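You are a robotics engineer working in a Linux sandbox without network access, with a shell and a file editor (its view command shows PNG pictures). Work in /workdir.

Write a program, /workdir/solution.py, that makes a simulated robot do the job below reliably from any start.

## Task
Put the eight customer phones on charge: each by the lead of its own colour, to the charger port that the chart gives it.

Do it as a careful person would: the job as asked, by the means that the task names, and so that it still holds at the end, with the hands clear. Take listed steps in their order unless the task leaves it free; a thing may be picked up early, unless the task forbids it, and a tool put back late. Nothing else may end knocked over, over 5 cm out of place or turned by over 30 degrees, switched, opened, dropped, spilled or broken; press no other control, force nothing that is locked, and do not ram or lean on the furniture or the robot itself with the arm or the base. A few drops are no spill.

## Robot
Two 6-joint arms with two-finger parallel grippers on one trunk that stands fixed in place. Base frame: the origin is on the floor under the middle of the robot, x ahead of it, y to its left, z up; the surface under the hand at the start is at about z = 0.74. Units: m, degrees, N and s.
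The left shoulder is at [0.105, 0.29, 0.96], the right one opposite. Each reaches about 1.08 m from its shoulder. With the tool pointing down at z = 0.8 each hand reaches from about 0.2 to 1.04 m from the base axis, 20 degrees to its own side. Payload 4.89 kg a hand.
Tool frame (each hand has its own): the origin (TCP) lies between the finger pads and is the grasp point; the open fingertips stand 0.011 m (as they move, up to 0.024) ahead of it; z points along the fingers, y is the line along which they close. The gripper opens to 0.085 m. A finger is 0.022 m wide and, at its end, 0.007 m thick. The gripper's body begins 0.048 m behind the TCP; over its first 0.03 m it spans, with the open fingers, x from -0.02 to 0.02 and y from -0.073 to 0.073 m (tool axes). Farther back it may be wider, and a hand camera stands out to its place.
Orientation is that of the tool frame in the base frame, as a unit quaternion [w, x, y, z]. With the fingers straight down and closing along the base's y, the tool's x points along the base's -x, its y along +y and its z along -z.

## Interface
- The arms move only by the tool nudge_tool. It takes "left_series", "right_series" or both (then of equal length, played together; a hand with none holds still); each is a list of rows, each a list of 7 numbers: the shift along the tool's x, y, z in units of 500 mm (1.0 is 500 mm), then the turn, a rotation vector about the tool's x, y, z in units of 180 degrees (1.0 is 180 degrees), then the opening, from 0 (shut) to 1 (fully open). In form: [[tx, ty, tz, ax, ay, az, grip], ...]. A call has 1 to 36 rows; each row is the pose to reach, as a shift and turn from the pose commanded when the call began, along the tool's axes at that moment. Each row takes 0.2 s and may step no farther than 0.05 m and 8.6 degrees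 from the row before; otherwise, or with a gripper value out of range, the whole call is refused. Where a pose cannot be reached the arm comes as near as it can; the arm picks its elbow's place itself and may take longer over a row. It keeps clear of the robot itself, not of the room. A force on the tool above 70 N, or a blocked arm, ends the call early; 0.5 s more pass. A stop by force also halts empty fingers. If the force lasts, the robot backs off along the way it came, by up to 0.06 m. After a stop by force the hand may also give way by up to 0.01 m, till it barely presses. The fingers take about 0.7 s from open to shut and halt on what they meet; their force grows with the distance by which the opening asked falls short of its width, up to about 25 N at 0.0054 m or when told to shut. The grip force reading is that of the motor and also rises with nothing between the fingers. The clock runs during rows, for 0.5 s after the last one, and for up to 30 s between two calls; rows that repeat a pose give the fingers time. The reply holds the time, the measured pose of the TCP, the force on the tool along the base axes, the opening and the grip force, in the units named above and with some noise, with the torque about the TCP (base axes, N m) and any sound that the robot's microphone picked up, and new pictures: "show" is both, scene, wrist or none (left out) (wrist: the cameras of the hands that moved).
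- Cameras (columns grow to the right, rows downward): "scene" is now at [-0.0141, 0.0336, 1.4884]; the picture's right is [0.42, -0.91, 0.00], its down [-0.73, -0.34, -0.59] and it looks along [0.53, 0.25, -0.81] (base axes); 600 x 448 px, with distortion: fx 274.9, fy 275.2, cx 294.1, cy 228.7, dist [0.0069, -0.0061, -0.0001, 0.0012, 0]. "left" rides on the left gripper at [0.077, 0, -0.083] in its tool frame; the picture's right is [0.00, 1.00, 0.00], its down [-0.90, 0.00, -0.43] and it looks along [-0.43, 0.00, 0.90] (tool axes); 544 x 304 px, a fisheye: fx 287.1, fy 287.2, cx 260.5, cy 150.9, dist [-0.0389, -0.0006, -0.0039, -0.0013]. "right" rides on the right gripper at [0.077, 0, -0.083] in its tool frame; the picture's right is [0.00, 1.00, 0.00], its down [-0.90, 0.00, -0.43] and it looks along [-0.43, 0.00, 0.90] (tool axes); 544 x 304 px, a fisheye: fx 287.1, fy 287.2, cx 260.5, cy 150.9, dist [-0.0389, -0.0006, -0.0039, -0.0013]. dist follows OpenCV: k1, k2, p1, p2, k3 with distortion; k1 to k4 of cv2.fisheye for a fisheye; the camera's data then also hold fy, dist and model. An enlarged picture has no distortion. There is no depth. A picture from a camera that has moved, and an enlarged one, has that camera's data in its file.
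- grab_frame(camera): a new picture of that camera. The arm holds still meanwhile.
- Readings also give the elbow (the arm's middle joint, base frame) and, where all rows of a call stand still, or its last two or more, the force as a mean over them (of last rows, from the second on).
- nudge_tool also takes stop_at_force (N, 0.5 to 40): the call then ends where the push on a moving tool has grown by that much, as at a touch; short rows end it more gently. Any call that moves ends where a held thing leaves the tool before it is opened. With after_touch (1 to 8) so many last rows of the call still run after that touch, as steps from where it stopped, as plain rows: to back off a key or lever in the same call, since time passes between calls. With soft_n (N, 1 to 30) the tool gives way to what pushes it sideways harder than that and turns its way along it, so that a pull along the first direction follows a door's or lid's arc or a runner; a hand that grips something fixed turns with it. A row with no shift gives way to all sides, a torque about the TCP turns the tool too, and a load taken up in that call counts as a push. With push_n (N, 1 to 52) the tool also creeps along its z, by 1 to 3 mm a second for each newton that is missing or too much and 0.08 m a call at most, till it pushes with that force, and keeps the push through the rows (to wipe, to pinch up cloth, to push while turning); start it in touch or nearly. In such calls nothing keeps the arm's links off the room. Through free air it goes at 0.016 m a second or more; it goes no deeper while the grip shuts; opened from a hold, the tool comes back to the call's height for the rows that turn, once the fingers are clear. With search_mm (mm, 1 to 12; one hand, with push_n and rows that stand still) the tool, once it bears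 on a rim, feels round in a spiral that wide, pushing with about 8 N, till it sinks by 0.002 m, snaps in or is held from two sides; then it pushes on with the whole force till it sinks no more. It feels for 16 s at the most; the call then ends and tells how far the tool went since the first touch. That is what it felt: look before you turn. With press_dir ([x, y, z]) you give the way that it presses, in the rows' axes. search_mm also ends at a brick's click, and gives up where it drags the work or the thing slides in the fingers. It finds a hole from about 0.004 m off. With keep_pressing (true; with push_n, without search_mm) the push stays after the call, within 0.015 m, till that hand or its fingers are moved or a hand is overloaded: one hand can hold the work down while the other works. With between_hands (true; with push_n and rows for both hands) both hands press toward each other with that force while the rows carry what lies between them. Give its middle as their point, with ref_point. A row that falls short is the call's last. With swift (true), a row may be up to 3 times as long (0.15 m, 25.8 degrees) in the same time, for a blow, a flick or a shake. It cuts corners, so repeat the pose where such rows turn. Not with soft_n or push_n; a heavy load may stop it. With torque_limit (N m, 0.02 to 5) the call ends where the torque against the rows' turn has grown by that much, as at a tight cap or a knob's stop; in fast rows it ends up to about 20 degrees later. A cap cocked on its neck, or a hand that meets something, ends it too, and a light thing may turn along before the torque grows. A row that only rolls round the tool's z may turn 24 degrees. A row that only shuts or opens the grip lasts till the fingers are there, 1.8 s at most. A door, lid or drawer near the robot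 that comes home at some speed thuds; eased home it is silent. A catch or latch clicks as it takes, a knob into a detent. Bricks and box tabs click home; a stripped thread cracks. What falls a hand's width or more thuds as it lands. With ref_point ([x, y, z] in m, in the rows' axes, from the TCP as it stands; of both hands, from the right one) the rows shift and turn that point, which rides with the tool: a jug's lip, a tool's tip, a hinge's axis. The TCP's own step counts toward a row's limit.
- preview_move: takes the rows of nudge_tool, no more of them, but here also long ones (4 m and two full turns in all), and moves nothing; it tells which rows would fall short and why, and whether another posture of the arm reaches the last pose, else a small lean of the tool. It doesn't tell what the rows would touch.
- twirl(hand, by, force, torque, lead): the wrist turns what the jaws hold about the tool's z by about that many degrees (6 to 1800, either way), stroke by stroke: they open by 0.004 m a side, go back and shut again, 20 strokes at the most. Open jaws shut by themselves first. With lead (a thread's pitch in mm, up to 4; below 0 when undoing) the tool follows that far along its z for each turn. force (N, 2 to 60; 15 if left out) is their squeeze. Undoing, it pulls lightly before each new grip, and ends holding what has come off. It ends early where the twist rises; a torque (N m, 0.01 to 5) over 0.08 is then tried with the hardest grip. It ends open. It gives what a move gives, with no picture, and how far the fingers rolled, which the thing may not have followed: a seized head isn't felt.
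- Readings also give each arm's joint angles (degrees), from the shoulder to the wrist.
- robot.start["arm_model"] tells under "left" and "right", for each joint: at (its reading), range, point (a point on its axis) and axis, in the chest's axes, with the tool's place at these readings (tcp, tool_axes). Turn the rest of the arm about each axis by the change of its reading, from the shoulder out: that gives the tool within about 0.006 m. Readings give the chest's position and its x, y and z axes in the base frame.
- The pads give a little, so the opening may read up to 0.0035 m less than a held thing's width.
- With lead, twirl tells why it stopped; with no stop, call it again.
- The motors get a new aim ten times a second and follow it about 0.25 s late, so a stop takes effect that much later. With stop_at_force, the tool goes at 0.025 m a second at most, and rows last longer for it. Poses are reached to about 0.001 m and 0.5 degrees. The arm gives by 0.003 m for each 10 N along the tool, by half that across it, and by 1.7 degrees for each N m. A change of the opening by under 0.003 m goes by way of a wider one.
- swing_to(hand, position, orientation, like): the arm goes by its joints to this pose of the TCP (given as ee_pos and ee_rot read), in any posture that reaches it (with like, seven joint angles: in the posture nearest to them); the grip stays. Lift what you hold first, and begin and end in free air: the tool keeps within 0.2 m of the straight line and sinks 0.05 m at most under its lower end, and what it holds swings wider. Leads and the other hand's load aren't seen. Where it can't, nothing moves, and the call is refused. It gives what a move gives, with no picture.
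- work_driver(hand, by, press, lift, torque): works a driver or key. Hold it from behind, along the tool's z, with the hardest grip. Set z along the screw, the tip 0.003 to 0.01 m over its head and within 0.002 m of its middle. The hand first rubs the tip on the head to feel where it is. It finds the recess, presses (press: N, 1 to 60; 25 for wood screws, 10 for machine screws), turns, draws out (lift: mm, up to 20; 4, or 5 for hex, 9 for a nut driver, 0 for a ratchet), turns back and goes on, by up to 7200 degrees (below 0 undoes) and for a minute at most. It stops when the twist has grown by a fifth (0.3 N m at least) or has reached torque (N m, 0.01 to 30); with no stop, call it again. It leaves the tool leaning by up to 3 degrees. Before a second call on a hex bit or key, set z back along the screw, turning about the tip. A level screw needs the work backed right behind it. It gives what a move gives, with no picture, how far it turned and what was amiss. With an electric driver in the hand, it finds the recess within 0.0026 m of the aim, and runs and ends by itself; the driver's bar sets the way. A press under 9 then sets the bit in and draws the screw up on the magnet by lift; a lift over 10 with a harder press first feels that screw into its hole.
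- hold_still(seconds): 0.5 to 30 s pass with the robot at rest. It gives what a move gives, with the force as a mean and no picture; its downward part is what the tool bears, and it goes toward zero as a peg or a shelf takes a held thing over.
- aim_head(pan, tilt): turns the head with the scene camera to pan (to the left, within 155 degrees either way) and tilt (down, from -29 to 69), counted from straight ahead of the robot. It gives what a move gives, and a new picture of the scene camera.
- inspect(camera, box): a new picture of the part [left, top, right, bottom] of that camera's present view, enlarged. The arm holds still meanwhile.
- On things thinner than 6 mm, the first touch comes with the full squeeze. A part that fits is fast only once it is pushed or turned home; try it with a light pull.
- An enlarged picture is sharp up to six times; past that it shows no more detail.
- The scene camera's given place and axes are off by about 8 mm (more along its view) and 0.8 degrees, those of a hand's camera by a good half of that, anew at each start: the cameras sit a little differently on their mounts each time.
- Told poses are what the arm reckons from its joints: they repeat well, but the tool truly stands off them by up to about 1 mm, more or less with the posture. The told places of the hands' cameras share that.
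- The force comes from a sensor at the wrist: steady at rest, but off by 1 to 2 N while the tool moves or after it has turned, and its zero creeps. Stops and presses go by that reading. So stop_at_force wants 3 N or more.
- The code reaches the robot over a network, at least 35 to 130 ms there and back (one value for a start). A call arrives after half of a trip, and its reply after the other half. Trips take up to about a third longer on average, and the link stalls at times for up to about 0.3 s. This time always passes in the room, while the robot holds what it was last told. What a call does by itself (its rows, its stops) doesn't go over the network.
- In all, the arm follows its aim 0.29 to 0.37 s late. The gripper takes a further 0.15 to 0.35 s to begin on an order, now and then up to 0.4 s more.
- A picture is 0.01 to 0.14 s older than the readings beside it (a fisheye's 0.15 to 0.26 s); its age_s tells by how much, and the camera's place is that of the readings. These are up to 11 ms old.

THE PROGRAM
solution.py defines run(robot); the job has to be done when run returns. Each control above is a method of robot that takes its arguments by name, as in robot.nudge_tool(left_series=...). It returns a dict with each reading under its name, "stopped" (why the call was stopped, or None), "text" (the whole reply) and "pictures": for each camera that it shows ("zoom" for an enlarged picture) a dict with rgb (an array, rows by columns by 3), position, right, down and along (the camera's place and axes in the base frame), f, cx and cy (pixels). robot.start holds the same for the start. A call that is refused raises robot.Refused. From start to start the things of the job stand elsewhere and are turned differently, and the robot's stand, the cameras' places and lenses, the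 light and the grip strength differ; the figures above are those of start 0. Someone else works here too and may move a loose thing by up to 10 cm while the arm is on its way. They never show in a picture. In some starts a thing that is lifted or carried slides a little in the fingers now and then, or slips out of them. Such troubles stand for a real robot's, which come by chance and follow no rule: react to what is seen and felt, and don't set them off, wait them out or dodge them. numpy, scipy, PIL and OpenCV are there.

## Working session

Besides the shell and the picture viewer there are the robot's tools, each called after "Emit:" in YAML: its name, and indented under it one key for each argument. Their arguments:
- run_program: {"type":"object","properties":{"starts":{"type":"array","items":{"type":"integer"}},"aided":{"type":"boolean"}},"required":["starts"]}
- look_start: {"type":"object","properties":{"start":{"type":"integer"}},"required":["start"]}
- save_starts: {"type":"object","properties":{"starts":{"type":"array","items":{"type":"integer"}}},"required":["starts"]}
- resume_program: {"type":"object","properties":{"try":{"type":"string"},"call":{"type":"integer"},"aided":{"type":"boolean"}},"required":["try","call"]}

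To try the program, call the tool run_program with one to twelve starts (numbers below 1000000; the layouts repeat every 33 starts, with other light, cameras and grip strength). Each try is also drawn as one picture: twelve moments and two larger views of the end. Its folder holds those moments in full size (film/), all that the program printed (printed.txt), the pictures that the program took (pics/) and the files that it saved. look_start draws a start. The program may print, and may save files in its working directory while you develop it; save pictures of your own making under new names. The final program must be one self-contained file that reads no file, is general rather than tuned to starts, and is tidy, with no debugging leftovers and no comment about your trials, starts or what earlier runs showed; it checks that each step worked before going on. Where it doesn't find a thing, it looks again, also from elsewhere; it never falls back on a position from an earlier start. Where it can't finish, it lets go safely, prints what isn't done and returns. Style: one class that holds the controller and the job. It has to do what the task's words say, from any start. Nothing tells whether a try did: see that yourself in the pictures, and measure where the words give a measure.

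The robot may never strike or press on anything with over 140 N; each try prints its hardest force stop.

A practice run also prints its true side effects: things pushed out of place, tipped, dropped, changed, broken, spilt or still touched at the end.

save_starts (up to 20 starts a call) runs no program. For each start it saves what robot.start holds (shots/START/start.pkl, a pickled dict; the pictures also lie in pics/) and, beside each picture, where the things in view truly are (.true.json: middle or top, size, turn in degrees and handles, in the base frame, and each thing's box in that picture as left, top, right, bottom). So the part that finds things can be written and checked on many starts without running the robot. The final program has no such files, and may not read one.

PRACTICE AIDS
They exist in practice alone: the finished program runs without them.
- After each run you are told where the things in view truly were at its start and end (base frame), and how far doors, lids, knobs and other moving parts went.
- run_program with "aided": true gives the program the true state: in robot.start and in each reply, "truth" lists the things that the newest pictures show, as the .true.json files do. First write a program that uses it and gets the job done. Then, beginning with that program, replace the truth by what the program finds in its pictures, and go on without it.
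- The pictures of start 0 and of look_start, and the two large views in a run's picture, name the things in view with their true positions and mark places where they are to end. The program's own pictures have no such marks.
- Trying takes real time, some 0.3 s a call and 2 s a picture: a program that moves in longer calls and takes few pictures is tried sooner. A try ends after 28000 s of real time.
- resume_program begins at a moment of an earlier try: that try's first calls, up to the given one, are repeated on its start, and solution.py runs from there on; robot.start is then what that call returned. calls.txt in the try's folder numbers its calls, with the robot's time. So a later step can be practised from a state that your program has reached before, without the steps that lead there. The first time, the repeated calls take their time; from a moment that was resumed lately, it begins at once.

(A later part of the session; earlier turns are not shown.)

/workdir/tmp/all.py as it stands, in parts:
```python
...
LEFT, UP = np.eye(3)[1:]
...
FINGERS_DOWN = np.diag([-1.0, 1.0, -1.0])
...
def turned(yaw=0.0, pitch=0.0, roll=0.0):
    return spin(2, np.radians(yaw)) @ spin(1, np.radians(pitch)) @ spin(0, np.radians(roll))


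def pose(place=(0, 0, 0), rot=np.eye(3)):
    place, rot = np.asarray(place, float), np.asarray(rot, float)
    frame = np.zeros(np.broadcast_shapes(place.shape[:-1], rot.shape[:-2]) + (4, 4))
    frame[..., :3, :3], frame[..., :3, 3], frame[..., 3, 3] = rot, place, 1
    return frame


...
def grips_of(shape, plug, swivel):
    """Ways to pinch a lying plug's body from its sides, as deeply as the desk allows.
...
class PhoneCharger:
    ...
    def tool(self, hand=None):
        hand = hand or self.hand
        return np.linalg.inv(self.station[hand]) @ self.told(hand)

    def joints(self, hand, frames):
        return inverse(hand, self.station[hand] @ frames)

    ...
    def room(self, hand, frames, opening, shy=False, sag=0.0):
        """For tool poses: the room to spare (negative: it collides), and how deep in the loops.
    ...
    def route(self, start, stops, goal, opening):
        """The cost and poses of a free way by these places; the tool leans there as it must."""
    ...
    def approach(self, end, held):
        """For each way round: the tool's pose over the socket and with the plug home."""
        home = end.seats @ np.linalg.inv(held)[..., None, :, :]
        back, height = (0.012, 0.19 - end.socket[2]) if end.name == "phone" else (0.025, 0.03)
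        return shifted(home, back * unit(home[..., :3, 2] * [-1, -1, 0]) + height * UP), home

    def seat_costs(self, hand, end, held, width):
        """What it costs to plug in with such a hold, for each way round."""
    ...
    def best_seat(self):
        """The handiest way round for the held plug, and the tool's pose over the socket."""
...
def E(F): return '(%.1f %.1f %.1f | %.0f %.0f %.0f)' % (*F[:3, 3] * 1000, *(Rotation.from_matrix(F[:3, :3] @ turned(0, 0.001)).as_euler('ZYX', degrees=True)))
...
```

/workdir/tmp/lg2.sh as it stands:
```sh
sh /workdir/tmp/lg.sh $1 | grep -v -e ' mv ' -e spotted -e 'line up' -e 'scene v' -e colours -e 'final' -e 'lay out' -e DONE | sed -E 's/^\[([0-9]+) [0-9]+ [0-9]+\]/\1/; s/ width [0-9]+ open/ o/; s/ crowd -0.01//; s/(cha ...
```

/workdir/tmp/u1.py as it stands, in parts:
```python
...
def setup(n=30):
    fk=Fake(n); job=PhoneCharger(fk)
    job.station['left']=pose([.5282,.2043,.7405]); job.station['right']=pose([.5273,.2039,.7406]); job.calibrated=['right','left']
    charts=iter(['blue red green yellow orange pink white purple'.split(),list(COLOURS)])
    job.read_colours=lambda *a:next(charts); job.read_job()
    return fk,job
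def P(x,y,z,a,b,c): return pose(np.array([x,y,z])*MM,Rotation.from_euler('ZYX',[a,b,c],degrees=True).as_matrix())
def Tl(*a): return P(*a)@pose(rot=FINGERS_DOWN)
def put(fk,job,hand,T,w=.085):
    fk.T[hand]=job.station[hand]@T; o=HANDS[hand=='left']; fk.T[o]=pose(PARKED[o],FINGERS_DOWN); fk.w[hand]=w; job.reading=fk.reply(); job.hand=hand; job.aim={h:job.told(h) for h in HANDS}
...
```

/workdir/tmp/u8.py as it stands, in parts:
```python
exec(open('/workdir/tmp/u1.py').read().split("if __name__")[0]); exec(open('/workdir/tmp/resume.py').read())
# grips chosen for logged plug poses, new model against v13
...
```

```bash
cd /workdir && sed -n 1,125p src/a_geom.py; cat tmp/env.py tmp/g1.py
```

```text
"""Puts eight phones on charge, each by its own lead, to the port that the chart names."""
import re
from contextlib import suppress
from itertools import product
from types import SimpleNamespace as Record

import cv2
import numpy as np
from scipy import ndimage
from scipy.optimize import least_squares, linear_sum_assignment
from scipy.spatial import cKDTree
from scipy.spatial.transform import Rotation

HANDS = ("left", "right")
LEFT, UP = np.eye(3)[1:]
MM = 0.001

# The charging station in its own frame: the origin is on the desk under the middle of the
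# row of ports, x runs toward the rack, y to the left. Boxes are (x0, x1, y0, y1, z0, z1).
DESK_HEIGHT = 0.74
PORTS = np.array([[0.0, 0.105 - 0.030 * i, 0.062] for i in range(8)])
LAMPS = PORTS + [0.017, 0.0, -0.0004]
SLOTS = np.array([[0.110, 0.119 - 0.034 * i, 0.0] for i in range(8)])
CHARGER = (-0.026, 0.026, -0.128, 0.128, 0.0, 0.062)
RACK = (0.063, 0.157, -0.146, 0.146, 0.0, 0.050)
DESK = (-0.328, 0.47, -1.2, 0.388, -0.1, 0.0)
ICONS = np.array([[0.396 - 0.023 * i, y, 0.250 - 0.051 * i]
                  for y in (0.083, -0.119) for i in range(4)])
WALLS = [(-2.0, 2.0, 0.388, 2.0, -1.0, 2.0), (0.46, 2.0, -2.0, 2.0, -1.0, 2.0)]
CHART = [(0.284 + 0.45 * low, 0.47, -0.217, 0.217, low, high)
         for low, high in ((0.058, 0.09), (0.09, 0.13), (0.13, 0.2), (0.2, 0.4))]
FURNITURE = [
    CHARGER, RACK, *CHART,
    (-0.012, 0.012, -0.144, 0.144, 0.0, 0.008),  # the charger's lugs
    (0.307, 0.47, 0.162, 0.178, 0.0, 0.06),      # the chart's feet
    (0.307, 0.47, -0.178, -0.162, 0.0, 0.06),
    (-0.08, 0.47, -0.56, -0.42, 0.0, 0.11),      # someone else's work
    (-0.08, 0.47, -1.2, -0.55, 0.0, 0.36)]
# How likely the arches of plugged cables are to sway so far out of their box.
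SWAYS = ((0.8, (-0.01, 0.02, -0.005, 0.05, 0.0, 0.025)),
         (0.4, (-0.03, 0.08, -0.09, 0.09, 0.0, 0.025)))
SEARCH_SPOTS = np.array([[x, y, 0.0] for x, y in (
    (0.19, 0.21), (-0.09, 0.21), (-0.19, 0.0), (-0.08, -0.24), (0.19, -0.23), (0.25, 0.0),
    (-0.22, 0.24), (-0.22, -0.27))])

# Plugs in their own frame: the origin is the middle of the body's front face, x runs toward
# the metal tip, y along the wide side. The tip's sections are (x, width, thickness, rounding);
# the fingers stay behind the front face by the setback.
PLUGS = {
    "usb": Record(
        length=24 * MM, width=17 * MM, thick=9 * MM, round=3 * MM, setback=3 * MM,
        tip=MM * np.array([(0, 12, 4.5, 0.1), (7, 12, 4.5, 0.1), (8.95, 10.7, 2.6, 0.1)])),
    "flat": Record(
        length=21.85 * MM, width=13 * MM, thick=8.4 * MM, round=3 * MM, setback=1.8 * MM,
        tip=MM * np.array([(0, 8.3, 2.6, 1), (6.35, 8.3, 2.6, 1), (6.65, 7.7, 2, 0.7)])),
    "barrel": Record(
        length=22 * MM, width=10 * MM, thick=10 * MM, round=3.6 * MM, setback=1.8 * MM,
        tip=MM * np.array([(0, 5.5, 5.5, 2.75), (8.5, 5.5, 5.5, 2.75), (9, 4.5, 4.5, 2.25)])),
}
SLEEVE = Record(length=9 * MM, wide=3.43 * MM, narrow=2.42 * MM)
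CABLE = Record(length=22 * MM, width=3.6 * MM, thick=3.6 * MM, round=1.8 * MM, setback=0.0)

# For each colour: its look beside WOOD, its phone's plug, height and half width.
WOOD = (160, 122, 86)
COLOURS = {
    "red": Record(rgb=(205, 58, 52), plug="flat", height=0.1405, half=0.036),
    "blue": Record(rgb=(58, 100, 195), plug="flat", height=0.1445, half=0.036),
    "yellow": Record(rgb=(215, 180, 48), plug="barrel", height=0.1225, half=0.026),
    "green": Record(rgb=(55, 145, 72), plug="flat", height=0.1405, half=0.036),
    "white": Record(rgb=(225, 222, 220), plug="flat", height=0.1445, half=0.036),
    "orange": Record(rgb=(222, 118, 52), plug="barrel", height=0.1225, half=0.026),
    "purple": Record(rgb=(125, 70, 172), plug="flat", height=0.1405, half=0.036),
    "pink": Record(rgb=(232, 145, 180), plug="flat", height=0.1445, half=0.036),
}
GLOSS_AND_SHADE = {"orange": ((212, 138, 91), (230, 156, 108), (185, 84, 18)),
                   "yellow": ((222, 204, 112), (235, 222, 140), (130, 88, 10)),
                   "pink": ((200, 173, 205), (195, 175, 225)), "purple": ((192, 154, 216),)}
TINT_CELLS, TINT_STEP = 40, np.array([0.04, 0.04, 0.06])

# The right arm; the left one is its mirror image.
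ARM_BASE = np.array([0.06, -0.42, 0.96])
UPPER_ARM, FOREARM, WRIST_SIDE, WRIST_AHEAD, TOOL_LENGTH = 0.425, 0.392, 0.134, 0.1, 0.2421
JOINT_LOW = np.radians([-165, -90, 9, -60, 18, -171])
JOINT_HIGH = np.radians([165, 108, 156, 268, 162, 171])
MIRROR = np.diag([1.0, -1.0, 1.0])
FINGERS_DOWN = np.diag([-1.0, 1.0, -1.0])
FULL_OPENING = 0.085
FINGER_TIP, FINGER_HALF, FINGER_THICK = 0.0232, 0.011, 0.0075
SLOPES = (30, 35, 42, 50, 58, 65, 72, 79, 85, 90, 96, 102, 108, 113, 118, 125, 135)
# Straight edges of a finger that its hand's camera sees, from the middle of the pad's end.
FINGER_EDGES = MM * np.array([
    [(10.1, 0.5, -1.6), (10.1, 6, -1.6)], [(-8, -0.1, -0.2), (8, -0.1, -0.2)],
    [(-11.4, 0.25, -3), (-11.4, 0.25, -12)], [(10.6, 1.85, -3), (10.6, 1.85, -14)],
    [(10.6, 6.9, -3), (10.6, 6.9, -14)]])
HAND_CAMERA = np.array([[0.0, -0.9027, -0.4303, 0.0769], [1.0, 0.0, 0.0, 0.0],
                        [0.0, -0.4303, 0.9027, -0.0832], [0.0, 0.0, 0.0, 1.0]])
TRUNK = [(-0.3, 0.15, -0.5, 0.5, 0.0, 0.81), (-0.3, 0.09, -0.1, 0.1, 0.0, 1.6)]
PARKED = {"left": (0.38, 0.38, 1.38), "right": (0.42, -0.36, 1.2)}


# ---------------------------------------------------------------- geometry and kinematics

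def unit(v):
    return v / np.linalg.norm(v, axis=-1, keepdims=True)


def bearing_of(v):
    return np.degrees(np.arctan2(v[1], v[0])) % 360


def spin(axis, angle):
    """Rotation matrices about a coordinate axis, by angles in radians."""
    angle = np.asarray(angle, float)
    i, j = (axis + 1) % 3, (axis + 2) % 3
    rot = np.zeros(angle.shape + (3, 3))
    rot[..., axis, axis] = 1
    rot[..., i, i] = rot[..., j, j] = np.cos(angle)
    rot[..., j, i] = np.sin(angle)
    rot[..., i, j] = -np.sin(angle)
    return rot


def turned(yaw=0.0, pitch=0.0, roll=0.0):
    return spin(2, np.radians(yaw)) @ spin(1, np.radians(pitch)) @ spin(0, np.radians(roll))

import glob,sys,pickle,zlib,time
exec(compile(''.join(open(f).read() for f in sorted(glob.glob('/workdir/src/[a-y]_*.py'))),'/workdir/tmp/all.py','exec'))
exec(open('/workdir/tmp/dv.py').read())
np.set_printoptions(suppress=True,linewidth=200)
def LV(d,n):
    v=Record(**pickle.loads(zlib.decompress(open(glob.glob(f'/workdir/runs/{d}/v{n:03d}.pkz')[0],'rb').read()))); v.rgb=v.rgb.astype(np.float32); v.pads=getattr(v,'pads',None); return v
def E(F): return '(%.1f %.1f %.1f | %.0f %.0f %.0f)' % (*F[:3, 3] * 1000, *(Rotation.from_matrix(F[:3, :3] @ turned(0, 0.001)).as_euler('ZYX', degrees=True)))
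def BGR(v,t=''):
    im=v.rgb[...,::-1].astype(np.uint8).copy(); cv2.putText(im,str(t),(5,22),0,.8,(0,255,0),2); return im

def D(A, B): G = np.linalg.inv(A) @ B; return '(%.1f %.1f %.1f | %.1f %.1f %.1f)' % (*G[:3, 3] * 1000, *np.degrees(Rotation.from_matrix(G[:3, :3]).as_rotvec()))
def JOBFOR(n):
    exec(open('/workdir/tmp/fake.py').read(),globals())
    f=Fake(n); j=PhoneCharger(f); j.station=dict.fromkeys(j.station,f.S)
    for h in HANDS: f.T[h]=pose(PARKED[h],FINGERS_DOWN)
    j.reading=f.reply(); j.read_job(); return f,j
def WHY(j,hand,F,opening):
    q=j.joints(hand,F)
    if not ((q>JOINT_LOW)&(q<JOINT_HIGH)).all(): return 'J'+''.join(str(i+1) for i in range(6) if not JOINT_LOW[i]<q[i]<JOINT_HIGH[i])
    b=tool_balls(opening); t=out_of(F,b[:,:3]); a,r=arm_balls(hand,q); a=into(j.station[hand],a)[:18]
    P=np.vstack([t,a]); R=np.r_[b[:12,3],b[12:,3]+2*MM,r[:18]+.01]; names=['pad']*12+['fing']*10+['body']*6+['cam']*2+['conn']*2+['wrist']*8+['fore']*7+['elbow']*3
    boxes=dict(desk=[DESK],wall=WALLS[:1],back=WALLS[1:],charger=[CHARGER],rack=[RACK],chart=CHART,feet=FURNITURE[-4:-2],other=FURNITURE[-2:],phones=j.phones()); out=[]
    for k,bx in boxes.items():
        d=box_distance(P,bx)-R
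        if k=='desk': d[:12]=1
        if d.min()<0: out.append('%s/%s%.0f'%(names[d.argmin()],k,d.min()*1000))
    return ','.join(out) or 'ok%.0f'%(j.room(hand,F[None],opening)[0][0]*1000)
import re
def JOBRUN(d,upto=None):
    f,j=JOBFOR(0); L=open(f'/workdir/runs/{d}/log.txt').read()
    a=[float(x) for x in re.search(r'calibrated left \(([^)]*)\)',L).group(1).replace('|','').split()]
    S=pose(np.array(a[:3])/1000,turned(a[5])); j.station=dict.fromkeys(j.station,S)
    for e in j.ends:
        if (e.colour,e.name)==upto: break
        e.seated=upto and Record()
    return j,e
def HELD(d,n):
    M=pickle.load(open(f'/workdir/runs/{d}/marks.pkl','rb')); m=[m for m in M if n in m[0]][-1]; v=LV(d,n); return np.linalg.inv(v.tool)@m[2],v.width
exec(open('tmp/env.py').read())
# python tmp/g1.py RUN n:x:y ...  crops with orange labels
ims=[]; tb=colour_table()
for a in sys.argv[2:]:
    n,x,y=map(int,a.split(':')); v=LV(sys.argv[1],n); v.colours=label_colours(v,tb); v.labels=v.colours*~v.hidden
    c=project(v,np.array([x,y,5])*MM); h=int(32*pixels_per_mm(v,np.array([x,y,5])*MM))
    cr=lambda im:cv2.resize(cv2.getRectSubPix(np.float32(im),(2*h,2*h),tuple(c)),(200,200),interpolation=cv2.INTER_NEAREST)
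    im=cr(v.rgb); m=cr(v.labels==6)>.5; o=im.copy(); o[m]=(0,0,255); im=np.vstack([im,o])[...,::-1].astype(np.uint8).copy(); cv2.putText(im,str(n),(3,14),0,.5,(0,255,0),1); ims.append(im)
    print(n,'wood',np.median(v.rgb[~v.hidden],0),'local',np.median(cr(v.rgb).reshape(-1,3),0),'clipped %.2f'%(v.rgb[...,0]>250).mean(),'ppm %.1f'%(h/32))
mont(ims,'tmp/a.png',8,1)
```

```bash
cd /workdir && sed -n 278,297p src/e_main.py; python tmp/g1.py 031_start411 104:-168:-105 105:-168:-105 106:-168:-105 145:-182:-63 146:-182:-63 147:-182:-63 195:-190:-72 196:-190:-72
```

```text
        sights = sights[self.random.integers(len(sights), size=count)]
        rays = (sights[:, None] @ rots)[:, 0]
        seen = (abs(rays[:, 0] + 0.3) < field[0]) & (abs(rays[:, 1]) < field[1]) & (rays[:, 2] > 0)
        frames = pose(point - distance * sights - rots @ HAND_CAMERA[:3, 3], rots)[seen]
        room, tangle = self.room(hand, frames, FULL_OPENING, shy=True)
        cost = self.effort(hand, frames) + 80 * tangle + np.where(room < 0.008, np.inf, 0)
        if then is not None:
            cost += 1.2 * self.effort(hand, frames, then)
        return cost.min(), frames[cost.argmin()]

    def sights(self, least, most, bearing=(-180, 180)):
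        """Random lines of sight that slant from the vertical by so many degrees."""
        draw = self.random.uniform
        return turned(draw(*bearing, 200), -draw(least, most, 200)) @ -UP

    def survey(self, spot, slants=((0, 8), (0, 20), (0, 35))):
        """Pictures a part of the desk from above and remembers it."""
        options = []
        for hand, slant in product(self.calibrated, slants):
            cost, frame = self.viewpoint(hand, spot, self.sights(*slant), 0.4, (0.05, 0.2))
104 wood [227. 151.  94.] local [253.35037 174.46988 113.45616] clipped 0.22 ppm 1.4
105 wood [214. 141.  86.] local [253.39076 174.63464 113.57895] clipped 0.14 ppm 1.4
106 wood [243. 163. 104.] local [233.03207 151.00066  89.99979] clipped 0.34 ppm 1.6
145 wood [221. 147.  91.] local [246.94772 166.06265 106.6254 ] clipped 0.17 ppm 1.4
146 wood [206. 136.  82.] local [238.81607  160.55106  103.261475] clipped 0.07 ppm 1.4
147 wood [242. 162. 103.] local [215.40305 139.9167   81.2778 ] clipped 0.31 ppm 1.7
195 wood [212. 140.  85.] local [234.01562 154.50516  95.07046] clipped 0.10 ppm 1.4
196 wood [187. 122.  74.] local [211.81918 140.0578   86.83775] clipped 0.00 ppm 1.4
```

View /workdir/tmp/a.png

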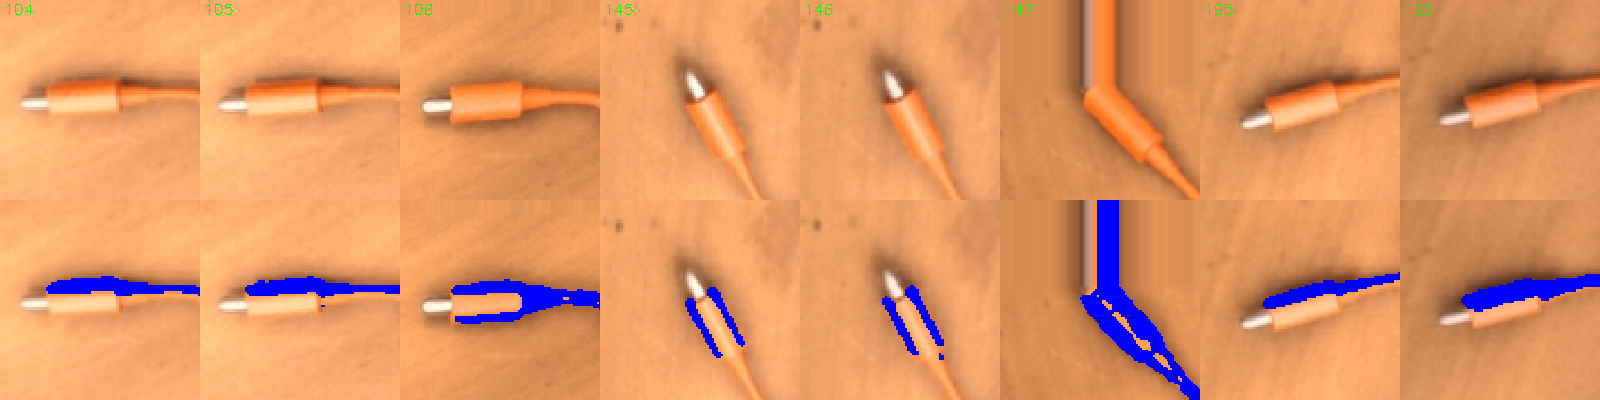

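```bash
cd /workdir && cat tmp/lg4.sh; sh tmp/lg4.sh 031_start411 orange | cut -c1-190 | head -90; cat src/z_dev.py | head -95
```

```text
# one lead, very compact: sh tmp/lg4.sh RUN colour
sh /workdir/tmp/lg2.sh $1 | awk -v c="$2" '/=====/{on=($0 ~ c); if(on&&seen++&&!ENVIRON["ALL"])on=0} on' | grep -v -e ' miss v' -e ' socket v' | sed -E 's/ (crowd 0.00|flaw 0.0|sw 0)//g; s/ cost [0-9.]+//; s/GRIP /G /; s/survey/sv/g; s/hold (v[0-9]+) \([^)]*\) [0-9.]+ ([0-9.]+) n[0-9]+/h\1 \2/; s/PUSH (.)[a-z]+ calls ([0-9]+) \(([^ ]+)[^)]*\)/\1\2(\3)/; s/ ; landing [0-9]+//; s/skew /k/; s/ o [0-9]+//; s/ 0\. ?\]/]/g; s/0\././g'
319 ===== orange ; sv [-.19 .] 87 ; sv [-.08 -.24] 88
327 m90 (49 -220 4.3 | 82 0 93) .97 ; G d0 s85 x-1 flaw .7 k93
334 RELEASE (-162 -122 5.3 | 92 0 93) ; sv [-.16 -.34] 91 ; sv [-.14 -.34] 92
344 m94 (-164 -121 4.4 | 108 18 175) .94 ; G d0 s85 x-1 k175
351 RELEASE (-217 -51 7.8 | 105 -0 175) ; sv [-.16 -.26] 95 ; sv [-.23 -.1] 96 ; sv [-.22 -.1] 97
363 m99 (-202 -55 5.2 | 55 -8 99) .67
363 m99 (-202 -56 6.1 | 56 -8 137) .89 ; G None ; GRIP cable left d0 s85 x1 k0 ; sv [-.13 .02] 100
380 m102 (-75 9.9 4.2 | 73 1 -1) .90 ; G d1 s42 x1 flaw .2 k-1
387 hv103 .97 ; T3(2.9) ; sv [-.19 -.05] 104 ; sv [-.19 .] 105 ; sv [-.08 -.24] 106 ; sv [-.09 .21] 107 ; sv [ .19 -.23] 108 
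407 UNPLUG
421 m112 (-238 -159 5.9 | -93 7 6) .00 ; G None ; sv [-.24 -.17] 113 ; sv [-.09 -.05] 114 ; sv [-.12 -.03] 115
431 m117 (-150 21 5.2 | -179 1 49) .97 ; G d0 s85 x1 k49
438 RELEASE (-222 -79 6.1 | 145 0 49) ; sv [-.05 -.2] 118
446 m120 (-182 -153 9.6 | -165 3 35) .60
446 m120 (-183 -155 6.4 | -164 -0 22) .93 ; G None
450 m122 (-182 -155 6.1 | -164 -0 22) .93 ; G d1 s58 x1 flaw 3.2 k11
456 TROUBLE the arm did not arrive (S7 the held thing left the tool) ; sv [-.26 -.06] 123 ; sv [-.19 -.09] 124 ; sv [-.19 -.09] 125 ; G cable left d0 s85 x-1 k0 ; sv [-.08 -.24 0
503 m134 (-98 -114 4.9 | -40 0 64) .94 ; G d0 s85 x-1 flaw .2 k64
510 RELEASE (-99 -220 5.4 | -80 0 64) ; sv [-.14 -.01] 135
518 m137 (-180 20 4.0 | 19 -0 -4) .91 ; G d0 s90 x-1 flaw .9 k-4
530 m139 (-119 172 5.9 | 143 -0 -24) .96
532 m140 (-119 172 5.9 | 143 -0 -24) .95 ; G d0 s85 x1 flaw 3.6 k-24
545 m142 (-175 126 4.3 | 147 -0 -2) .96
547 m143 (-175 126 4.4 | 147 -0 -2) .96 ; G d1 s58 x1 flaw .3 k-2
554 hv144 .92 ; T3(3.0) ; sv [-.19 -.05] 145 ; sv [-.19 .] 146 ; sv [-.08 -.24] 147 ; sv [-.09 .21] 148 ; sv [ .19 -.23] 149 
574 UNPLUG
584 FAILED orange


import pickle, time, functools, traceback, zlib
np.set_printoptions(suppress=True, linewidth=200)
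SAVE = True; LIMIT = 1e9
def E(F): return '(%.1f %.1f %.1f | %.0f %.0f %.0f)' % (*F[:3, 3] * 1000, *(Rotation.from_matrix(F[:3, :3] @ turned(0, 0.001)).as_euler('ZYX', degrees=True)))
def D(A, B): G = np.linalg.inv(A) @ B; return '(%.1f %.1f %.1f | %.1f %.1f %.1f)' % (*G[:3, 3] * 1000, *np.degrees(Rotation.from_matrix(G[:3, :3]).as_rotvec()))
class Counted:
    def __init__(s, r): s.r, s.n = r, 0
    def __getattr__(s, k):
        a = getattr(s.r, k)
        if k in ('start', 'Refused'): return a
        def f(**kw): s.n += 1; return a(**kw)
        return f
class Dev(PhoneCharger):
    def __init__(s, robot):
        global JOB; JOB = s; s.t0 = time.time(); s.npic = 0; s.notes = []
        super().__init__(Counted(robot))
    def log(s, *a): print('[%d %.0f %.0f]' % (s.robot.n, s.reading['clock'], time.time() - s.t0), *a, flush=True, file=open('log.txt', 'a') if SAVE else None)
    def play(s, frames, opening=None, **o):
        if s.reading['clock'] > LIMIT: raise TimeoutError
        r = super().play(frames, opening, **o)
        extra = [l for l in s.reading['text'].split('\n') if l and not l.startswith(('left_', 'right_', 'clock', 'chest', 'head p', 'left joints', 'right joints'))]
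        s.log('  mv', s.hand[0], len(frames), E(s.tool() @ pose(rot=FINGERS_DOWN)), 'err', ((s.tool() - frames[-1])[:3, 3] * 1000).round(1), 'F', s.force(), 'w %.1f' % (s.width() * 1000), *(extra or [r or '']))
        return r
    def look(s, *a, **k):
        v = super().look(*a, **k); s.npic += 1; v.n = s.npic; v.tool = s.tool(); v.width = s.width(); s.keep(v); return v
    def look_at_desk(s, *a, **k):
        v = super().look_at_desk(*a, **k); s.keep(v); return v
    def keep(s, v):
        if SAVE: open('v%03d.pkz' % v.n, 'wb').write(zlib.compress(pickle.dumps(dict(vars(v), rgb=v.rgb.astype(np.uint8))), 1))
    def survey(s, *a, **k):
        v = super().survey(*a, **k); s.log('survey', a[0].round(2), v and v.n); return v
    def calibrate(s):
        super().calibrate(); s.log('calibrated', s.hand, D(np.eye(4), s.station[s.hand]), D(np.eye(4), s.mount[s.hand]))
    def note(s, k, end): s.notes.append('%s:%s' % (k, end.colour[:2] + end.name[:2]))
    def told_grip(s, g): s.log('GRIP', g and '%s %s direct %d slope %d side %d width %.0f open %.0f crowd %.2f flaw %.1f skew %.0f sw %d cost %.1f' % (g.end.name, g.hand, g.direct, g.slope, g.side, g.width * 1000, g.opening * 1000, g.crowd, g.flaw, g.skew, g.swivel, g.cost)); return g
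    def line_up(s, end, plug): s.log('line up', end.colour, end.name, E(plug)); return s.told_grip(super().line_up(end, plug))
    def line_up_on_cable(s, end, *a): s.note('CABLE', end); return s.told_grip(super().line_up_on_cable(end, *a))
    def connect(s, pair):
        s.log('=====', pair[0].colour); super().connect(pair); s.log('DONE' if pair[1].seated else 'FAILED', pair[0].colour); after_lead(s, pair)
    def lay_out(s): s.log('lay out'); s.held.end.name == 'charger' or s.note('lay', s.held.end); return super().lay_out()
    def rider_on(s, *a):
        r = super().rider_on(*a)
        if r: s.log('RIDER', r.colour); s.note('RIDER', r)
        return r
    def sticks(s):
        r = super().sticks()
        if r: s.log('STICKS'); s.note('STICKS', s.held.end)
        return r
    def unplug(s, end): s.log('UNPLUG'); s.note('UNPLUG', end); return super().unplug(end)
    def landing(s, end): r = super().landing(end); s.log('landing %.0f' % (np.degrees(np.arctan2(r[1], r[0])) % 360)); return r
    def push_home(s, seat):
        n = s.robot.n; r = super().push_home(seat); s.log('PUSH', r, 'calls', s.robot.n - n, D(seat, s.tool() @ s.held.held))
        if not r: s.note('MISS', s.held.end)
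        return r
    def press_flush(s, seat):
        n = s.robot.n; a = D(seat, s.tool() @ s.held.held); super().press_flush(seat)
        if s.robot.n > n: s.log('FLUSH', s.held.end.colour, s.held.end.name, a, D(seat, s.tool() @ s.held.held))
    def check_hold(s):
        old = s.held.held; FITS.clear()
        try: super().check_hold()
        finally:
            if FITS: s.log('hold v%d' % s.npic, D(old, s.held.held), '%.2f %.2f n%d' % (FITS[0], max(FITS), len(FITS))); mark([s.npic], s.held.end.shape, s.tool() @ s.held.held)
    def check_plugs(s):
        s.log('CHECK pops', s.pops); super().check_plugs(); s.log('seen', *['%.2f' % e.seen for e in s.ends], 'v%d' % s.npic)
    def clear_socket(s, *a):
        v = s.look(s.held.end.socket, 0.035); s.log('miss v%d' % v.n); super().clear_socket(*a)
    def recover(s): m = traceback.format_exc().split('\n')[-2]; s.log('TROUBLE', m if 'RuntimeError' in m else traceback.format_exc()); s.notes.append('T:' + '_'.join(m.split()[1:5])); return super().recover()
    def release(s, *a): s.held.end.name == 'phone' and not s.held.end.seated and s.log('RELEASE', E(s.tool() @ s.held.held)); return super().release(*a)
def after_lead(job, pair): pass
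FITS = []; MARKS = []
def mark(ns, shape, F):
    MARKS.append((ns, vars(shape), F))
    if SAVE: pickle.dump(MARKS, open('marks.pkl', 'wb'))
def spy(name, show):
    f = globals()[name]
    def g(*a, **k): r = f(*a, **k); show(r, *a); return r
    globals()[name] = g
spy('fit_plug', lambda r, *a: FITS.append(r[1]))
spy('measure_plug', lambda r, vs, l, sh, *a: (JOB.log('measured', [v.n for v in vs], E(r[0]), '%.2f' % r[1]), mark([v.n for v in vs], sh, r[0])))
spy('spot_plugs', lambda r, v, l, sh, *a: r and JOB.log(' spotted v%d w%.0f' % (v.n, sh.width * 1000), *['%.2f%s' % (q, E(F)) for q, F in r]))
spy('spot_socket', lambda r, v, p, *a: JOB.log('socket v%d' % v.n, None if r is None else ((r - p) * 1000).round(1)))
spy('adjust', lambda r, si, *a: JOB.log(' adjust', [len(x[1]) for x in si], '%.2f' % r[2], D(np.eye(4), r[0]), D(np.eye(4), r[1])))
spy('name_colours', lambda r, *a: JOB.log('colours', *r[0], '%.2f' % r[1]))
def run(robot):
    job = Dev(robot)
    try: main(job)
    except Exception: job.log(traceback.format_exc()); job.notes.append('CRASH')
    m = ('END seated', sum(bool(e.seated) for e in job.ends), 'pics', job.npic, 'real %.0f' % (time.time() - job.t0), *job.notes); job.log(*m); SAVE and print(*m)
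def main(job): job.run()
```

```bash
cd /workdir && ALL=1 sh tmp/lg4.sh 031_start411 orange | cut -c1-220 | tail -n +30 | head -60; python tmp/g1.py 031_start411 89:49:-230 90:49:-230 93:-164:-130 94:-164:-130 111:-238:-150 112:-238:-150 110:-238:-150 113:-238:-150 >/dev/null
```

```text
708 m193 (-137 -122 4.0 | -72 0 5) .87 ; G d1 s58 x1 flaw 1.0 k5
715 hv194 .98 ; T3(2.5) ; sv [-.19 -.05] 195 ; sv [-.19 .] 196 ; sv [-.08 -.24] 197 ; sv [-.09 .21] 198 ; sv [ .19 -.23] 199 ; 
735 UNPLUG
749 m203 (-231 -213 5.6 | -74 0 22) .96
751 m204 (-231 -213 5.8 | -74 -0 22) .96 ; G d0 s85 x1 flaw 3.1 k22
764 m206 (-146 -263 5.6 | -57 0 41) .96
766 m207 (-146 -263 6.2 | -57 0 42) .93 ; G d0 s85 x1 flaw .7 k42
779 m209 (-181 -251 7.4 | -38 -0 57) .93
781 m210 (-181 -250 7.8 | -38 -0 57) .93 ; G d0 s85 x-1 flaw 2.0 k50
794 m212 (-197 -177 8.3 | -55 -1 75) .92
796 m213 (-197 -177 8.3 | -55 -1 75) .93 ; G d0 s85 x1 flaw 1.5 k75
809 m215 (-190 -211 8.4 | -64 9 90) .92
811 m216 (-190 -211 8.3 | -64 9 90) .93 ; G d1 s50 x1 k90
815 TROUBLE no free way for the arm
825 m218 (-80 -275 7.3 | -50 19 90) .92
827 m219 (-80 -275 7.3 | -50 19 90) .93 ; G d1 s42 x1 k90
831 TROUBLE no free way for the arm
841 m221 (-146 -269 7.7 | -68 19 90) .91
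843 m222 (-146 -269 7.6 | -68 19 91) .92 ; G d1 s42 x1 k91
847 TROUBLE no free way for the arm
857 m224 (-134 -318 7.5 | -76 20 90) .91
859 m225 (-134 -318 7.2 | -76 19 90) .83 ; G d1 s42 x1 k90
863 TROUBLE no free way for the arm
873 m227 (-83 -202 7.6 | -94 13 -154) .43 ; G None ; sv [-.09 -.21] 228
879 m230 (-83 -204 13 | -96 2 -41) .46 ; G None
883 m232 (-84 -203 6.7 | -99 11 70) .45 ; G None ; sv [-.11 -.14] 233
889 m235 (-154 49 7.8 | 75 1 89) .00 ; G None ; GRIP cable left d0 s85 x1 k0 ; sv [-.11 .04] 236 ; sv [-.16 -.04] 237
908 m239 (-26 -155 6.4 | 37 13 -34) .92 ; G d0 s58 x1 k-36
913 TROUBLE the arm did not arrive (S9 the held thing left the tool) ; sv [-.05 -.18] 240 ; sv [-.15 -.05] 241
923 m243 (-111 -23 4.3 | 26 -0 136) .96 ; G d0 s85 x1 flaw .4 k136
929 RELEASE (-93 186 5.1 | 77 0 136) ; sv [-.14 -.02] 244
937 m246 (-90 174 6.6 | 11 -5 31) .95 ; G d0 s96 x-1 k31
944 RELEASE (-112 240 7.2 | 85 0 32)
946 FAILED orange
964 ===== orange ; sv [-.13 .03] 261
970 m263 (-102 231 4.8 | 32 -0 -0) .92 ; G d0 s85 x-1 flaw .2 k-0
977 RELEASE (-126 256 5.4 | 85 0 -0) ; sv [-.14 .04] 264
985 m266 (-144 -8.9 3.8 | 1 17 -10) .54 ; G None
989 m268 (-143 -12 4.7 | 1 17 -7) .96
991 m269 (-143 -12 4.8 | 1 17 -7) .96 ; G d1 s58 x1 k-7
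998 hv270 .93 ; T3(2.5) ; sv [-.19 -.05] 271
1010 m273 (-116 -.1 4.6 | 105 0 37) .91 ; G d1 s42 x1 flaw .2 k37
1016 hv274 .84 ; T2(-.2)
```

View /workdir/tmp/a.png

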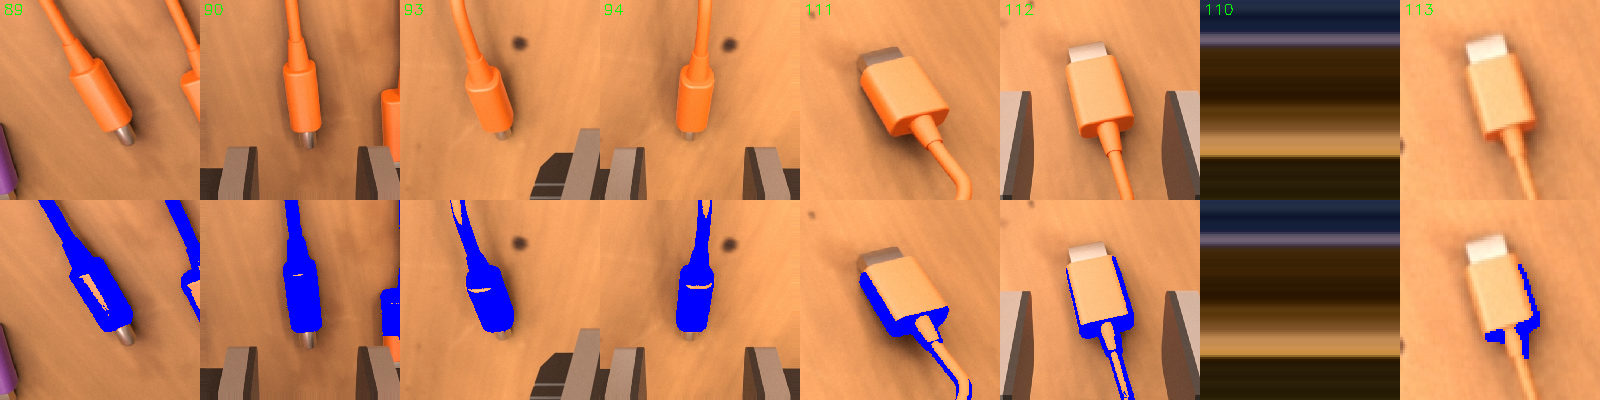

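```bash
cd /workdir && cat tmp/u1.py; grep -n -B12 -A3 "no free way" runs/031_start411/log.txt | cut -c1-200 | head -60; cat src/d_grip.py
```

```text
import glob,sys
exec(compile(''.join(open(f).read() for f in sorted(glob.glob('/workdir/src/[a-z]_*.py'))),'/workdir/tmp/all.py','exec'))
exec(open('/workdir/tmp/fake.py').read())
SAVE=False
def setup(n=30):
    fk=Fake(n); job=PhoneCharger(fk)
    job.station['left']=pose([.5282,.2043,.7405]); job.station['right']=pose([.5273,.2039,.7406]); job.calibrated=['right','left']
    charts=iter(['blue red green yellow orange pink white purple'.split(),list(COLOURS)])
    job.read_colours=lambda *a:next(charts); job.read_job()
    return fk,job
def P(x,y,z,a,b,c): return pose(np.array([x,y,z])*MM,Rotation.from_euler('ZYX',[a,b,c],degrees=True).as_matrix())
def Tl(*a): return P(*a)@pose(rot=FINGERS_DOWN)
def put(fk,job,hand,T,w=.085):
    fk.T[hand]=job.station[hand]@T; o=HANDS[hand=='left']; fk.T[o]=pose(PARKED[o],FINGERS_DOWN); fk.w[hand]=w; job.reading=fk.reply(); job.hand=hand; job.aim={h:job.told(h) for h in HANDS}
if __name__=='__main__':
    fk,job=setup()
    for e in job.ends[:3]: e.seated=True
    put(fk,job,'left',Tl(201.3,58.6,295.5,115,19,-12))
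    g=Tl(-23.1,105.1,84.8,-1,-53,0)
    print(job.room('left',np.array([g,backed_off(g),g@pose([0,0,-.08]),g@pose([0,0,-.12])]),.023))
    print(np.degrees(job.joints('left',np.array([job.tool(),g,backed_off(g)]))).round(0))
    st=job.tool(); goal=backed_off(g)
    ways = [[]] + [[np.append(frame[:2, 3], height) for frame in (st, goal) if frame[2, 3] < height] for height in (0.12, 0.3, 0.42)]
    for w in ways: print(job.route(st,w,goal,.023)[0])
989-[805 1591 3136] line up orange charger (-198.1 -214.0 8.5 | -101 0 88)
990-[806 1593 3138]   mv l 6 (-124.0 -176.4 89.2 | 87 20 4) err [0.3 0.5 0.3] F [-3.9  5.4 -0.8] w 33.9 
991-[808 1596 3141]   mv l 7 (-187.9 -163.4 63.6 | 79 48 -0) err [ 0.2  0.1 -0.2] F [-5.1  6.  -1.8] w 22.7 
992-[809 1596 3143] measured [214, 215] (-190.3 -211.5 8.4 | -64 9 90) 0.92
993-[810 1599 3146]   mv l 9 (-208.0 -175.7 72.4 | 116 31 0) err [ 0.  -0.1  0.1] F [-4.7  6.3  0.1] w 22.7 
994-[811 1599 3148] measured [214, 215, 216] (-190.4 -211.6 8.3 | -64 9 90) 0.93
995-[811 1599 3148] GRIP charger left direct 1 slope 50 side 1 width 9 open 23 crowd 0.00 flaw 0.0 skew 90 sw 0 cost 6.5
996-[812 1601 3149]   mv l 2 (-200.8 -190.0 41.8 | 117 31 0) err [ 0.2  0.2 -0.7] F [-3.6  6.   0.2] w 22.7 
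997-[813 1602 3151]   mv l 4 (-201.1 -189.9 26.7 | 117 31 0) err [-0.1  0.3  0.2] F [-4.1  6.2  0.6] w 22.7 
998-[814 1604 3153]   mv l 1 (-201.1 -189.9 26.7 | 117 31 0) err [-0.1  0.3  0.2] F [-3.9  6.4  0.6] w 9.1 
999-[814 1604 3154] landing 190
1000-[815 1606 3159]   mv l 3 (-208.6 -175.1 72.1 | 117 31 0) err [-0.1 -0.1  0. ] F [-4.5  6.1 -0.3] w 8.8 
1001:[815 1606 3161] TROUBLE RuntimeError: no free way for the arm
1002-[815 1606 3161] lay out
1003-[817 1621 3192]   mv l 40 (-92.1 -255.4 35.3 | 97 40 -0) err [-0.4  0.8 -0.8] F [-5.6  6.1 -1.3] w 8.8 
1004-[818 1622 3195]   mv l 2 (-91.2 -256.9 25.6 | 97 40 0) err [ 0.5 -0.7 -0.5] F [-4.2  5.8 -0.9] w 8.8 
--
1008-[821 1626 3201] line up orange charger (-88.6 -282.4 8.5 | -83 -0 90)
1009-[822 1628 3203]   mv l 6 (-188.5 -217.9 70.7 | 95 37 6) err [-0.1  1.   0.3] F [-4.4  6.3 -0.6] w 32.9 
1010-[824 1630 3207]   mv l 6 (-94.3 -231.1 64.1 | 97 48 0) err [0.4 0.2 0.3] F [-5.3  6.8 -0.5] w 22.7 
1011-[825 1630 3208] measured [217, 218] (-80.8 -275.2 7.3 | -50 19 90) 0.92
1012-[826 1633 3211]   mv l 9 (-104.0 -247.0 75.3 | 130 29 0) err [ 0.5 -0.2  0.3] F [-3.4  6.   1.2] w 22.7 
1013-[827 1633 3213] measured [217, 218, 219] (-80.7 -275.2 7.3 | -50 19 90) 0.93
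1014-[827 1633 3213] GRIP charger left direct 1 slope 42 side 1 width 9 open 23 crowd 0.00 flaw 0.0 skew 90 sw 0 cost 6.1
1015-[828 1635 3214]   mv l 2 (-94.9 -259.2 44.7 | 130 29 0) err [-0.3 -0.6 -0.2] F [-3.5  6.   1.4] w 22.7 
1016-[829 1636 3216]   mv l 4 (-93.9 -258.6 29.5 | 130 29 0) err [ 0.7 -0.   0.6] F [-3.9  6.1  1. ] w 22.7 
1017-[830 1638 3218]   mv l 1 (-94.0 -258.6 29.5 | 130 29 0) err [-0.1 -0.   0. ] F [-4.6  5.8  1.2] w 9.1 
1018-[830 1638 3220] landing 190
1019-[831 1641 3226]   mv l 3 (-103.9 -247.0 75.3 | 130 29 0) err [-0.  -0.3 -0.2] F [-4.5  6.3  0.8] w 8.8 
1020:[831 1641 3228] TROUBLE RuntimeError: no free way for the arm
1021-[831 1641 3228] lay out
1022-[833 1656 3263]   mv l 42 (-149.1 -248.9 35.1 | 90 48 -0) err [ 1.7 -0.8  0.2] F [-4.8  6.  -1.2] w 8.8 
1023-[834 1658 3266]   mv l 3 (-150.6 -248.1 24.7 | 90 48 -0) err [ 0.2 -0.  -0.2] F [-5.7  6.9 -0.9] w 8.8 
--
1027-[837 1662 3272] line up orange charger (-150.9 -275.7 8.5 | -90 -0 90)
1028-[838 1664 3274]   mv l 6 (-238.5 -206.6 69.6 | 91 43 5) err [-0.1  0.3  0.2] F [-4.8  5.9 -1.4] w 32.9 
1029-[840 1666 3278]   mv l 6 (-151.0 -224.2 63.9 | 90 48 0) err [-0.2  0.1  0.1] F [-5.   7.2 -1.5] w 22.7 
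1030-[841 1666 3279] measured [220, 221] (-146.5 -269.6 7.7 | -68 19 90) 0.91
1031-[842 1669 3282]   mv l 8 (-160.7 -235.4 75.2 | 112 29 0) err [-0.2 -0.  -0.3] F [-4.4  6.3  0.1] w 22.7 
1032-[843 1669 3284] measured [220, 221, 222] (-146.3 -269.7 7.6 | -68 19 91) 0.92
1033-[843 1669 3284] GRIP charger left direct 1 slope 42 side 1 width 9 open 23 crowd 0.00 flaw 0.0 skew 91 sw 0 cost 6.2
1034-[844 1671 3285]   mv l 2 (-154.6 -249.4 45.2 | 112 29 0) err [-0.   0.2  0. ] F [-4.3  5.9  0.8] w 22.7 
1035-[845 1672 3286]   mv l 4 (-154.8 -249.5 29.3 | 112 29 0) err [-0.2  0.1  0.1] F [-4.8  6.5  0.5] w 22.7 
1036-[846 1674 3288]   mv l 1 (-154.9 -249.5 29.3 | 113 29 0) err [-0.3  0.1  0.1] F [-4.4  6.2  0.4] w 8.8 
1037-[846 1674 3290] landing 190
1038-[847 1677 3295]   mv l 3 (-161.0 -234.9 75.4 | 113 29 0) err [-0.3  0.4  0. ] F [-4.8  6.2  0. ] w 8.8 
1039:[847 1677 3299] TROUBLE RuntimeError: no free way for the arm
1040-[847 1677 3299] lay out
1041-[849 1693 3334]   mv l 43 (-139.8 -293.9 35.0 | 91 48 0) err [-2.5 -1.2  0.1] F [-5.5  6.3 -0.7] w 9.1 
1042-[850 1694 3338]   mv l 3 (-137.4 -292.2 24.7 | 91 48 0) err [-0.1  0.5 -0.2] F [-5.1  6.6 -0.8] w 9.1 
--
1046-[853 1698 3343] line up orange charger (-136.8 -320.4 8.5 | -89 -0 91)
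1047-[854 1700 3345]   mv l 6 (-226.5 -258.0 72.5 | 94 45 9) err [0.8 0.3 0.9] F [-4.5  6.3 -1.4] w 32.9 
1048-[856 1702 3349]   mv l 6 (-137.5 -269.2 63.5 | 91 48 -0) err [ 0.2 -0.3 -0.3] F [-5.7  6.5 -1.7] w 22.7 
1049-[857 1702 3351] measured [223, 224] (-134.8 -318.1 7.5 | -76 20 90) 0.91
1050-[858 1705 3353]   mv l 7 (-143.4 -282.6 75.2 | 104 28 -0) err [ 0.1 -0.2 -0.2] F [-4.7  5.9 -0.8] w 22.7 
1051-[859 1705 3356] measured [223, 224, 225] (-134.7 -318.3 7.2 | -76 19 90) 0.83
1052-[859 1705 3356] GRIP charger left direct 1 slope 42 side 1 width 9 open 23 crowd 0.00 flaw 0.0 skew 90 sw 0 cost 6.4
1053-[860 1708 3358]   mv l 2 (-139.8 -297.1 44.4 | 104 29 -0) err [ 0.1 -0.1 -0.2] F [-4.8  6.5  0.1] w 22.7 
1054-[861 1709 3360]   mv l 4 (-140.3 -296.9 28.6 | 104 29 0) err [-0.4  0.1 -0. ] F [-4.9  6.4  0.4] w 22.7 
# ---------------------------------------------------------------- grips

def finger_reach(opening):
    """How far the fingertips stand ahead of the TCP; they swing on links."""
    return FINGER_TIP - 0.057 + np.sqrt(0.057 ** 2 - (opening / 2 - 0.007) ** 2)


def finger_corners(opening):
    reach = opening / 2 + FINGER_THICK
    return grid([-FINGER_HALF, FINGER_HALF], [-reach, reach], [FINGER_TIP])


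def breadth(shape, roll):
    """How broad a plug's body is when rolled by so many degrees."""
    sin, cos = abs(np.sin(np.radians(roll))), abs(np.cos(np.radians(roll)))
    return shape.width * cos + shape.thick * sin - 2 * shape.round * np.minimum(sin, cos)


def skew_of(held):
    """The plug's roll between the pads: 0 where they pinch its narrow sides."""
    return np.degrees(np.arctan2(-held[1, 2], held[1, 1]))


def steady_skew(shape, skew):
    """The nearest roll at which the pads lie on two flats of the body rather than on corners."""
    if shape.width == shape.thick:
        return skew
    off = (skew - np.array([0, 43, -43, 90]) + 90) % 180 - 90
    return skew - min(off - np.clip(off, [-11, -7, -7, -11], [11, 7, 7, 11]), key=abs)


def squeezed(shape, held, width=None):
    """The hold, with the plug rolled onto the pair of flats that fits pads this far apart."""
    if shape.width == shape.thick:
        return held
    rests, slack = np.array([0, 48, -48, 90]), np.array([15, 5, 5, 2])
    off = (skew_of(held) - rests + 90) % 180 - 90
    misfit = abs(breadth(shape, rests) - width) / MM if width else (0.05, 0, 0, 0)
    best = (misfit + abs(off) / 90).argmin()
    return held @ pose(rot=turned(roll=(np.clip(off, -slack, slack) - off)[best]))


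def grips_of(shape, plug, swivel):
    """Ways to pinch a lying plug's body from its sides, as deeply as the desk allows.

    The slope is the tool's angle to the plug. A swivelled tool stands askew over the plug,
    which the closing fingers then turn; they ride over it unless they stand low beside its tip.
    """
    roll = np.degrees(np.arctan2(plug[2, 1], plug[2, 2]))
    steady, grips = steady_skew(shape, roll), []
    slopes = [slope for slope in SLOPES if not swivel or slope > 66 + 0.6 * abs(swivel)]
    for skew, slope, side in product({roll} if swivel else {roll, steady}, slopes, (1, -1)):
        level = plug @ pose(rot=turned(roll=-skew))
        width, depth = breadth(shape, skew), breadth(shape, skew + 90)
        rot = turned(pitch=90 + slope) @ turned(180 if side > 0 else 0)
        sin, cos = np.sin(np.radians(slope)), abs(np.cos(np.radians(slope)))
        setback = shape.setback + np.clip(slope - 90, 0, 25) / 5 * MM
        end = [-setback - FINGER_HALF * sin, 0, FINGER_HALF * cos - depth / 2 - 2 * MM]
        own = pose(end - FINGER_TIP * rot[:, 2], rot)
        lift = max(0.6 * MM - out_of(level @ own, finger_corners(width + 0.008))[:, 2].min(), 0)
        tool, middle = level @ shifted(own, lift * UP), out_of(plug, [-shape.length / 2, 0, 0])
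        grips.append(Record(
            tool=pose(middle, turned(swivel)) @ shifted(tool, -middle),
            held=np.linalg.inv(tool) @ plug, slope=slope, side=side, skew=skew, swivel=swivel,
            width=width + 0.026 * abs(np.sin(np.radians(swivel))),
            flaw=max(lift / MM - 2.6, 0) + abs(skew - steady) / 4 + abs(swivel) / 10))
    return grips


def hovering(tool):
    """The pose from which a grip is looked over and approached."""
    return shifted(tool, 0.018 * UP) @ pose([0, 0, -0.032])


def backed_off(tool):
    """The pose in which the open fingers are clear of a seated plug."""
    return tool @ pose([0, 0, -0.04])


def tightness(room):
    """The cost of a pose that eats into the safety margin."""
    return np.where(room < -2 * MM, np.inf, np.maximum(1 - room / MM, 0))


def nearness(frames, frame):
    """1 for the same pose, fading over some 15 degrees or 3 cm."""
    return np.exp(-((frames - frame) ** 2 @ [8, 8, 8, 1000]).sum(-1))


def finger_gap(views, grip):
    """The share of the fingers' way that other things cover, and the gap a side that is best."""
    bare = [((view.labels == 0) & ~view.hidden).astype(np.float32) for view in views]
    options = []
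    for gap in (7 * MM, 4 * MM, 2.2 * MM):
        across = grip.width / 2 + np.arange(1.6 * MM, gap + FINGER_THICK + MM, MM)
        spots = out_of(grip.tool, grid(np.linspace(-FINGER_HALF, FINGER_HALF, 12),
                                       [*across, *-across], FINGER_TIP - np.arange(4) * 2 * MM))
        spots = spots[spots[:, 2] < spots[:, 2].min() + 4 * MM] * [1, 1, 0] + 2 * MM * UP
        free = [sample(image, project(view, spots)) for view, image in zip(views, bare)]
        options.append((np.mean(np.max(free or [1], 0) < 0.5), gap))
    return min(options, key=lambda option: option[0] - option[1])
```

```bash
cd /workdir && diff -rq src tmp/src_v14; cat > tmp/u5.py <<'EOF'
exec(open('/workdir/tmp/u1.py').read().split("if __name__")[0])
fk,job=setup()
for e in job.ends: e.seated=e.colour!='orange' or None
end=job.ends[10]
put(fk,job,'left',Tl(-208.6,-175.1,72.1,117,31,0),.0088)
plug=P(-190.4,-211.6,8.3,-64,9,90)
g=[g for g in grips_of(end.shape,plug,0) if g.slope==50 and g.side==1][0]; g.end=end; job.held=g
before,home=job.approach(end,g.held)
print(job.seat_costs('left',end,g.held,g.width))
for k in (0,1):
    print(job.room('left',np.array([before[k],home[k]]),.015)[0]*1000, np.degrees(job.joints('left',before[k])).round(0), E(before[k]@pose(rot=FINGERS_DOWN)))
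print(np.degrees(job.joints('left',job.tool())).round(0))
outward=turned(190)[:,0]; foot=end.socket*[1,1,0]
stops = [foot + 0.28 * outward + 0.3 * UP, foot + 0.2 * outward + 0.165 * UP]
goal=job.best_seat()[1]; st=job.tool()
print('goal',np.degrees(job.joints('left',goal)).round(0))
for w in (stops, stops[:1], [], [*stops,goal[:3,3]+.04*UP],[*stops,goal[:3,3]+[-.05,0,.03]]): print(job.route(st,w,goal,.009)[0])
EOF
python tmp/u5.py
```

```text
[       inf 5.88156015]
[  4.08000014 -10.79755288] [ -16.   17.  127.  127.   43. -114.] (0.0 24.3 118.3 | -90 -50 -0)
[4.08000014 2.01592063] [ 32.  35.  92.  95. 130. 135.] (-0.0 -54.3 118.3 | 90 -50 -0)
[ 31.  20. 148. 195.  74. 152.]
goal [ 32.  35.  92.  95. 130. 135.]
inf
inf
inf
516.217145197764
inf
```

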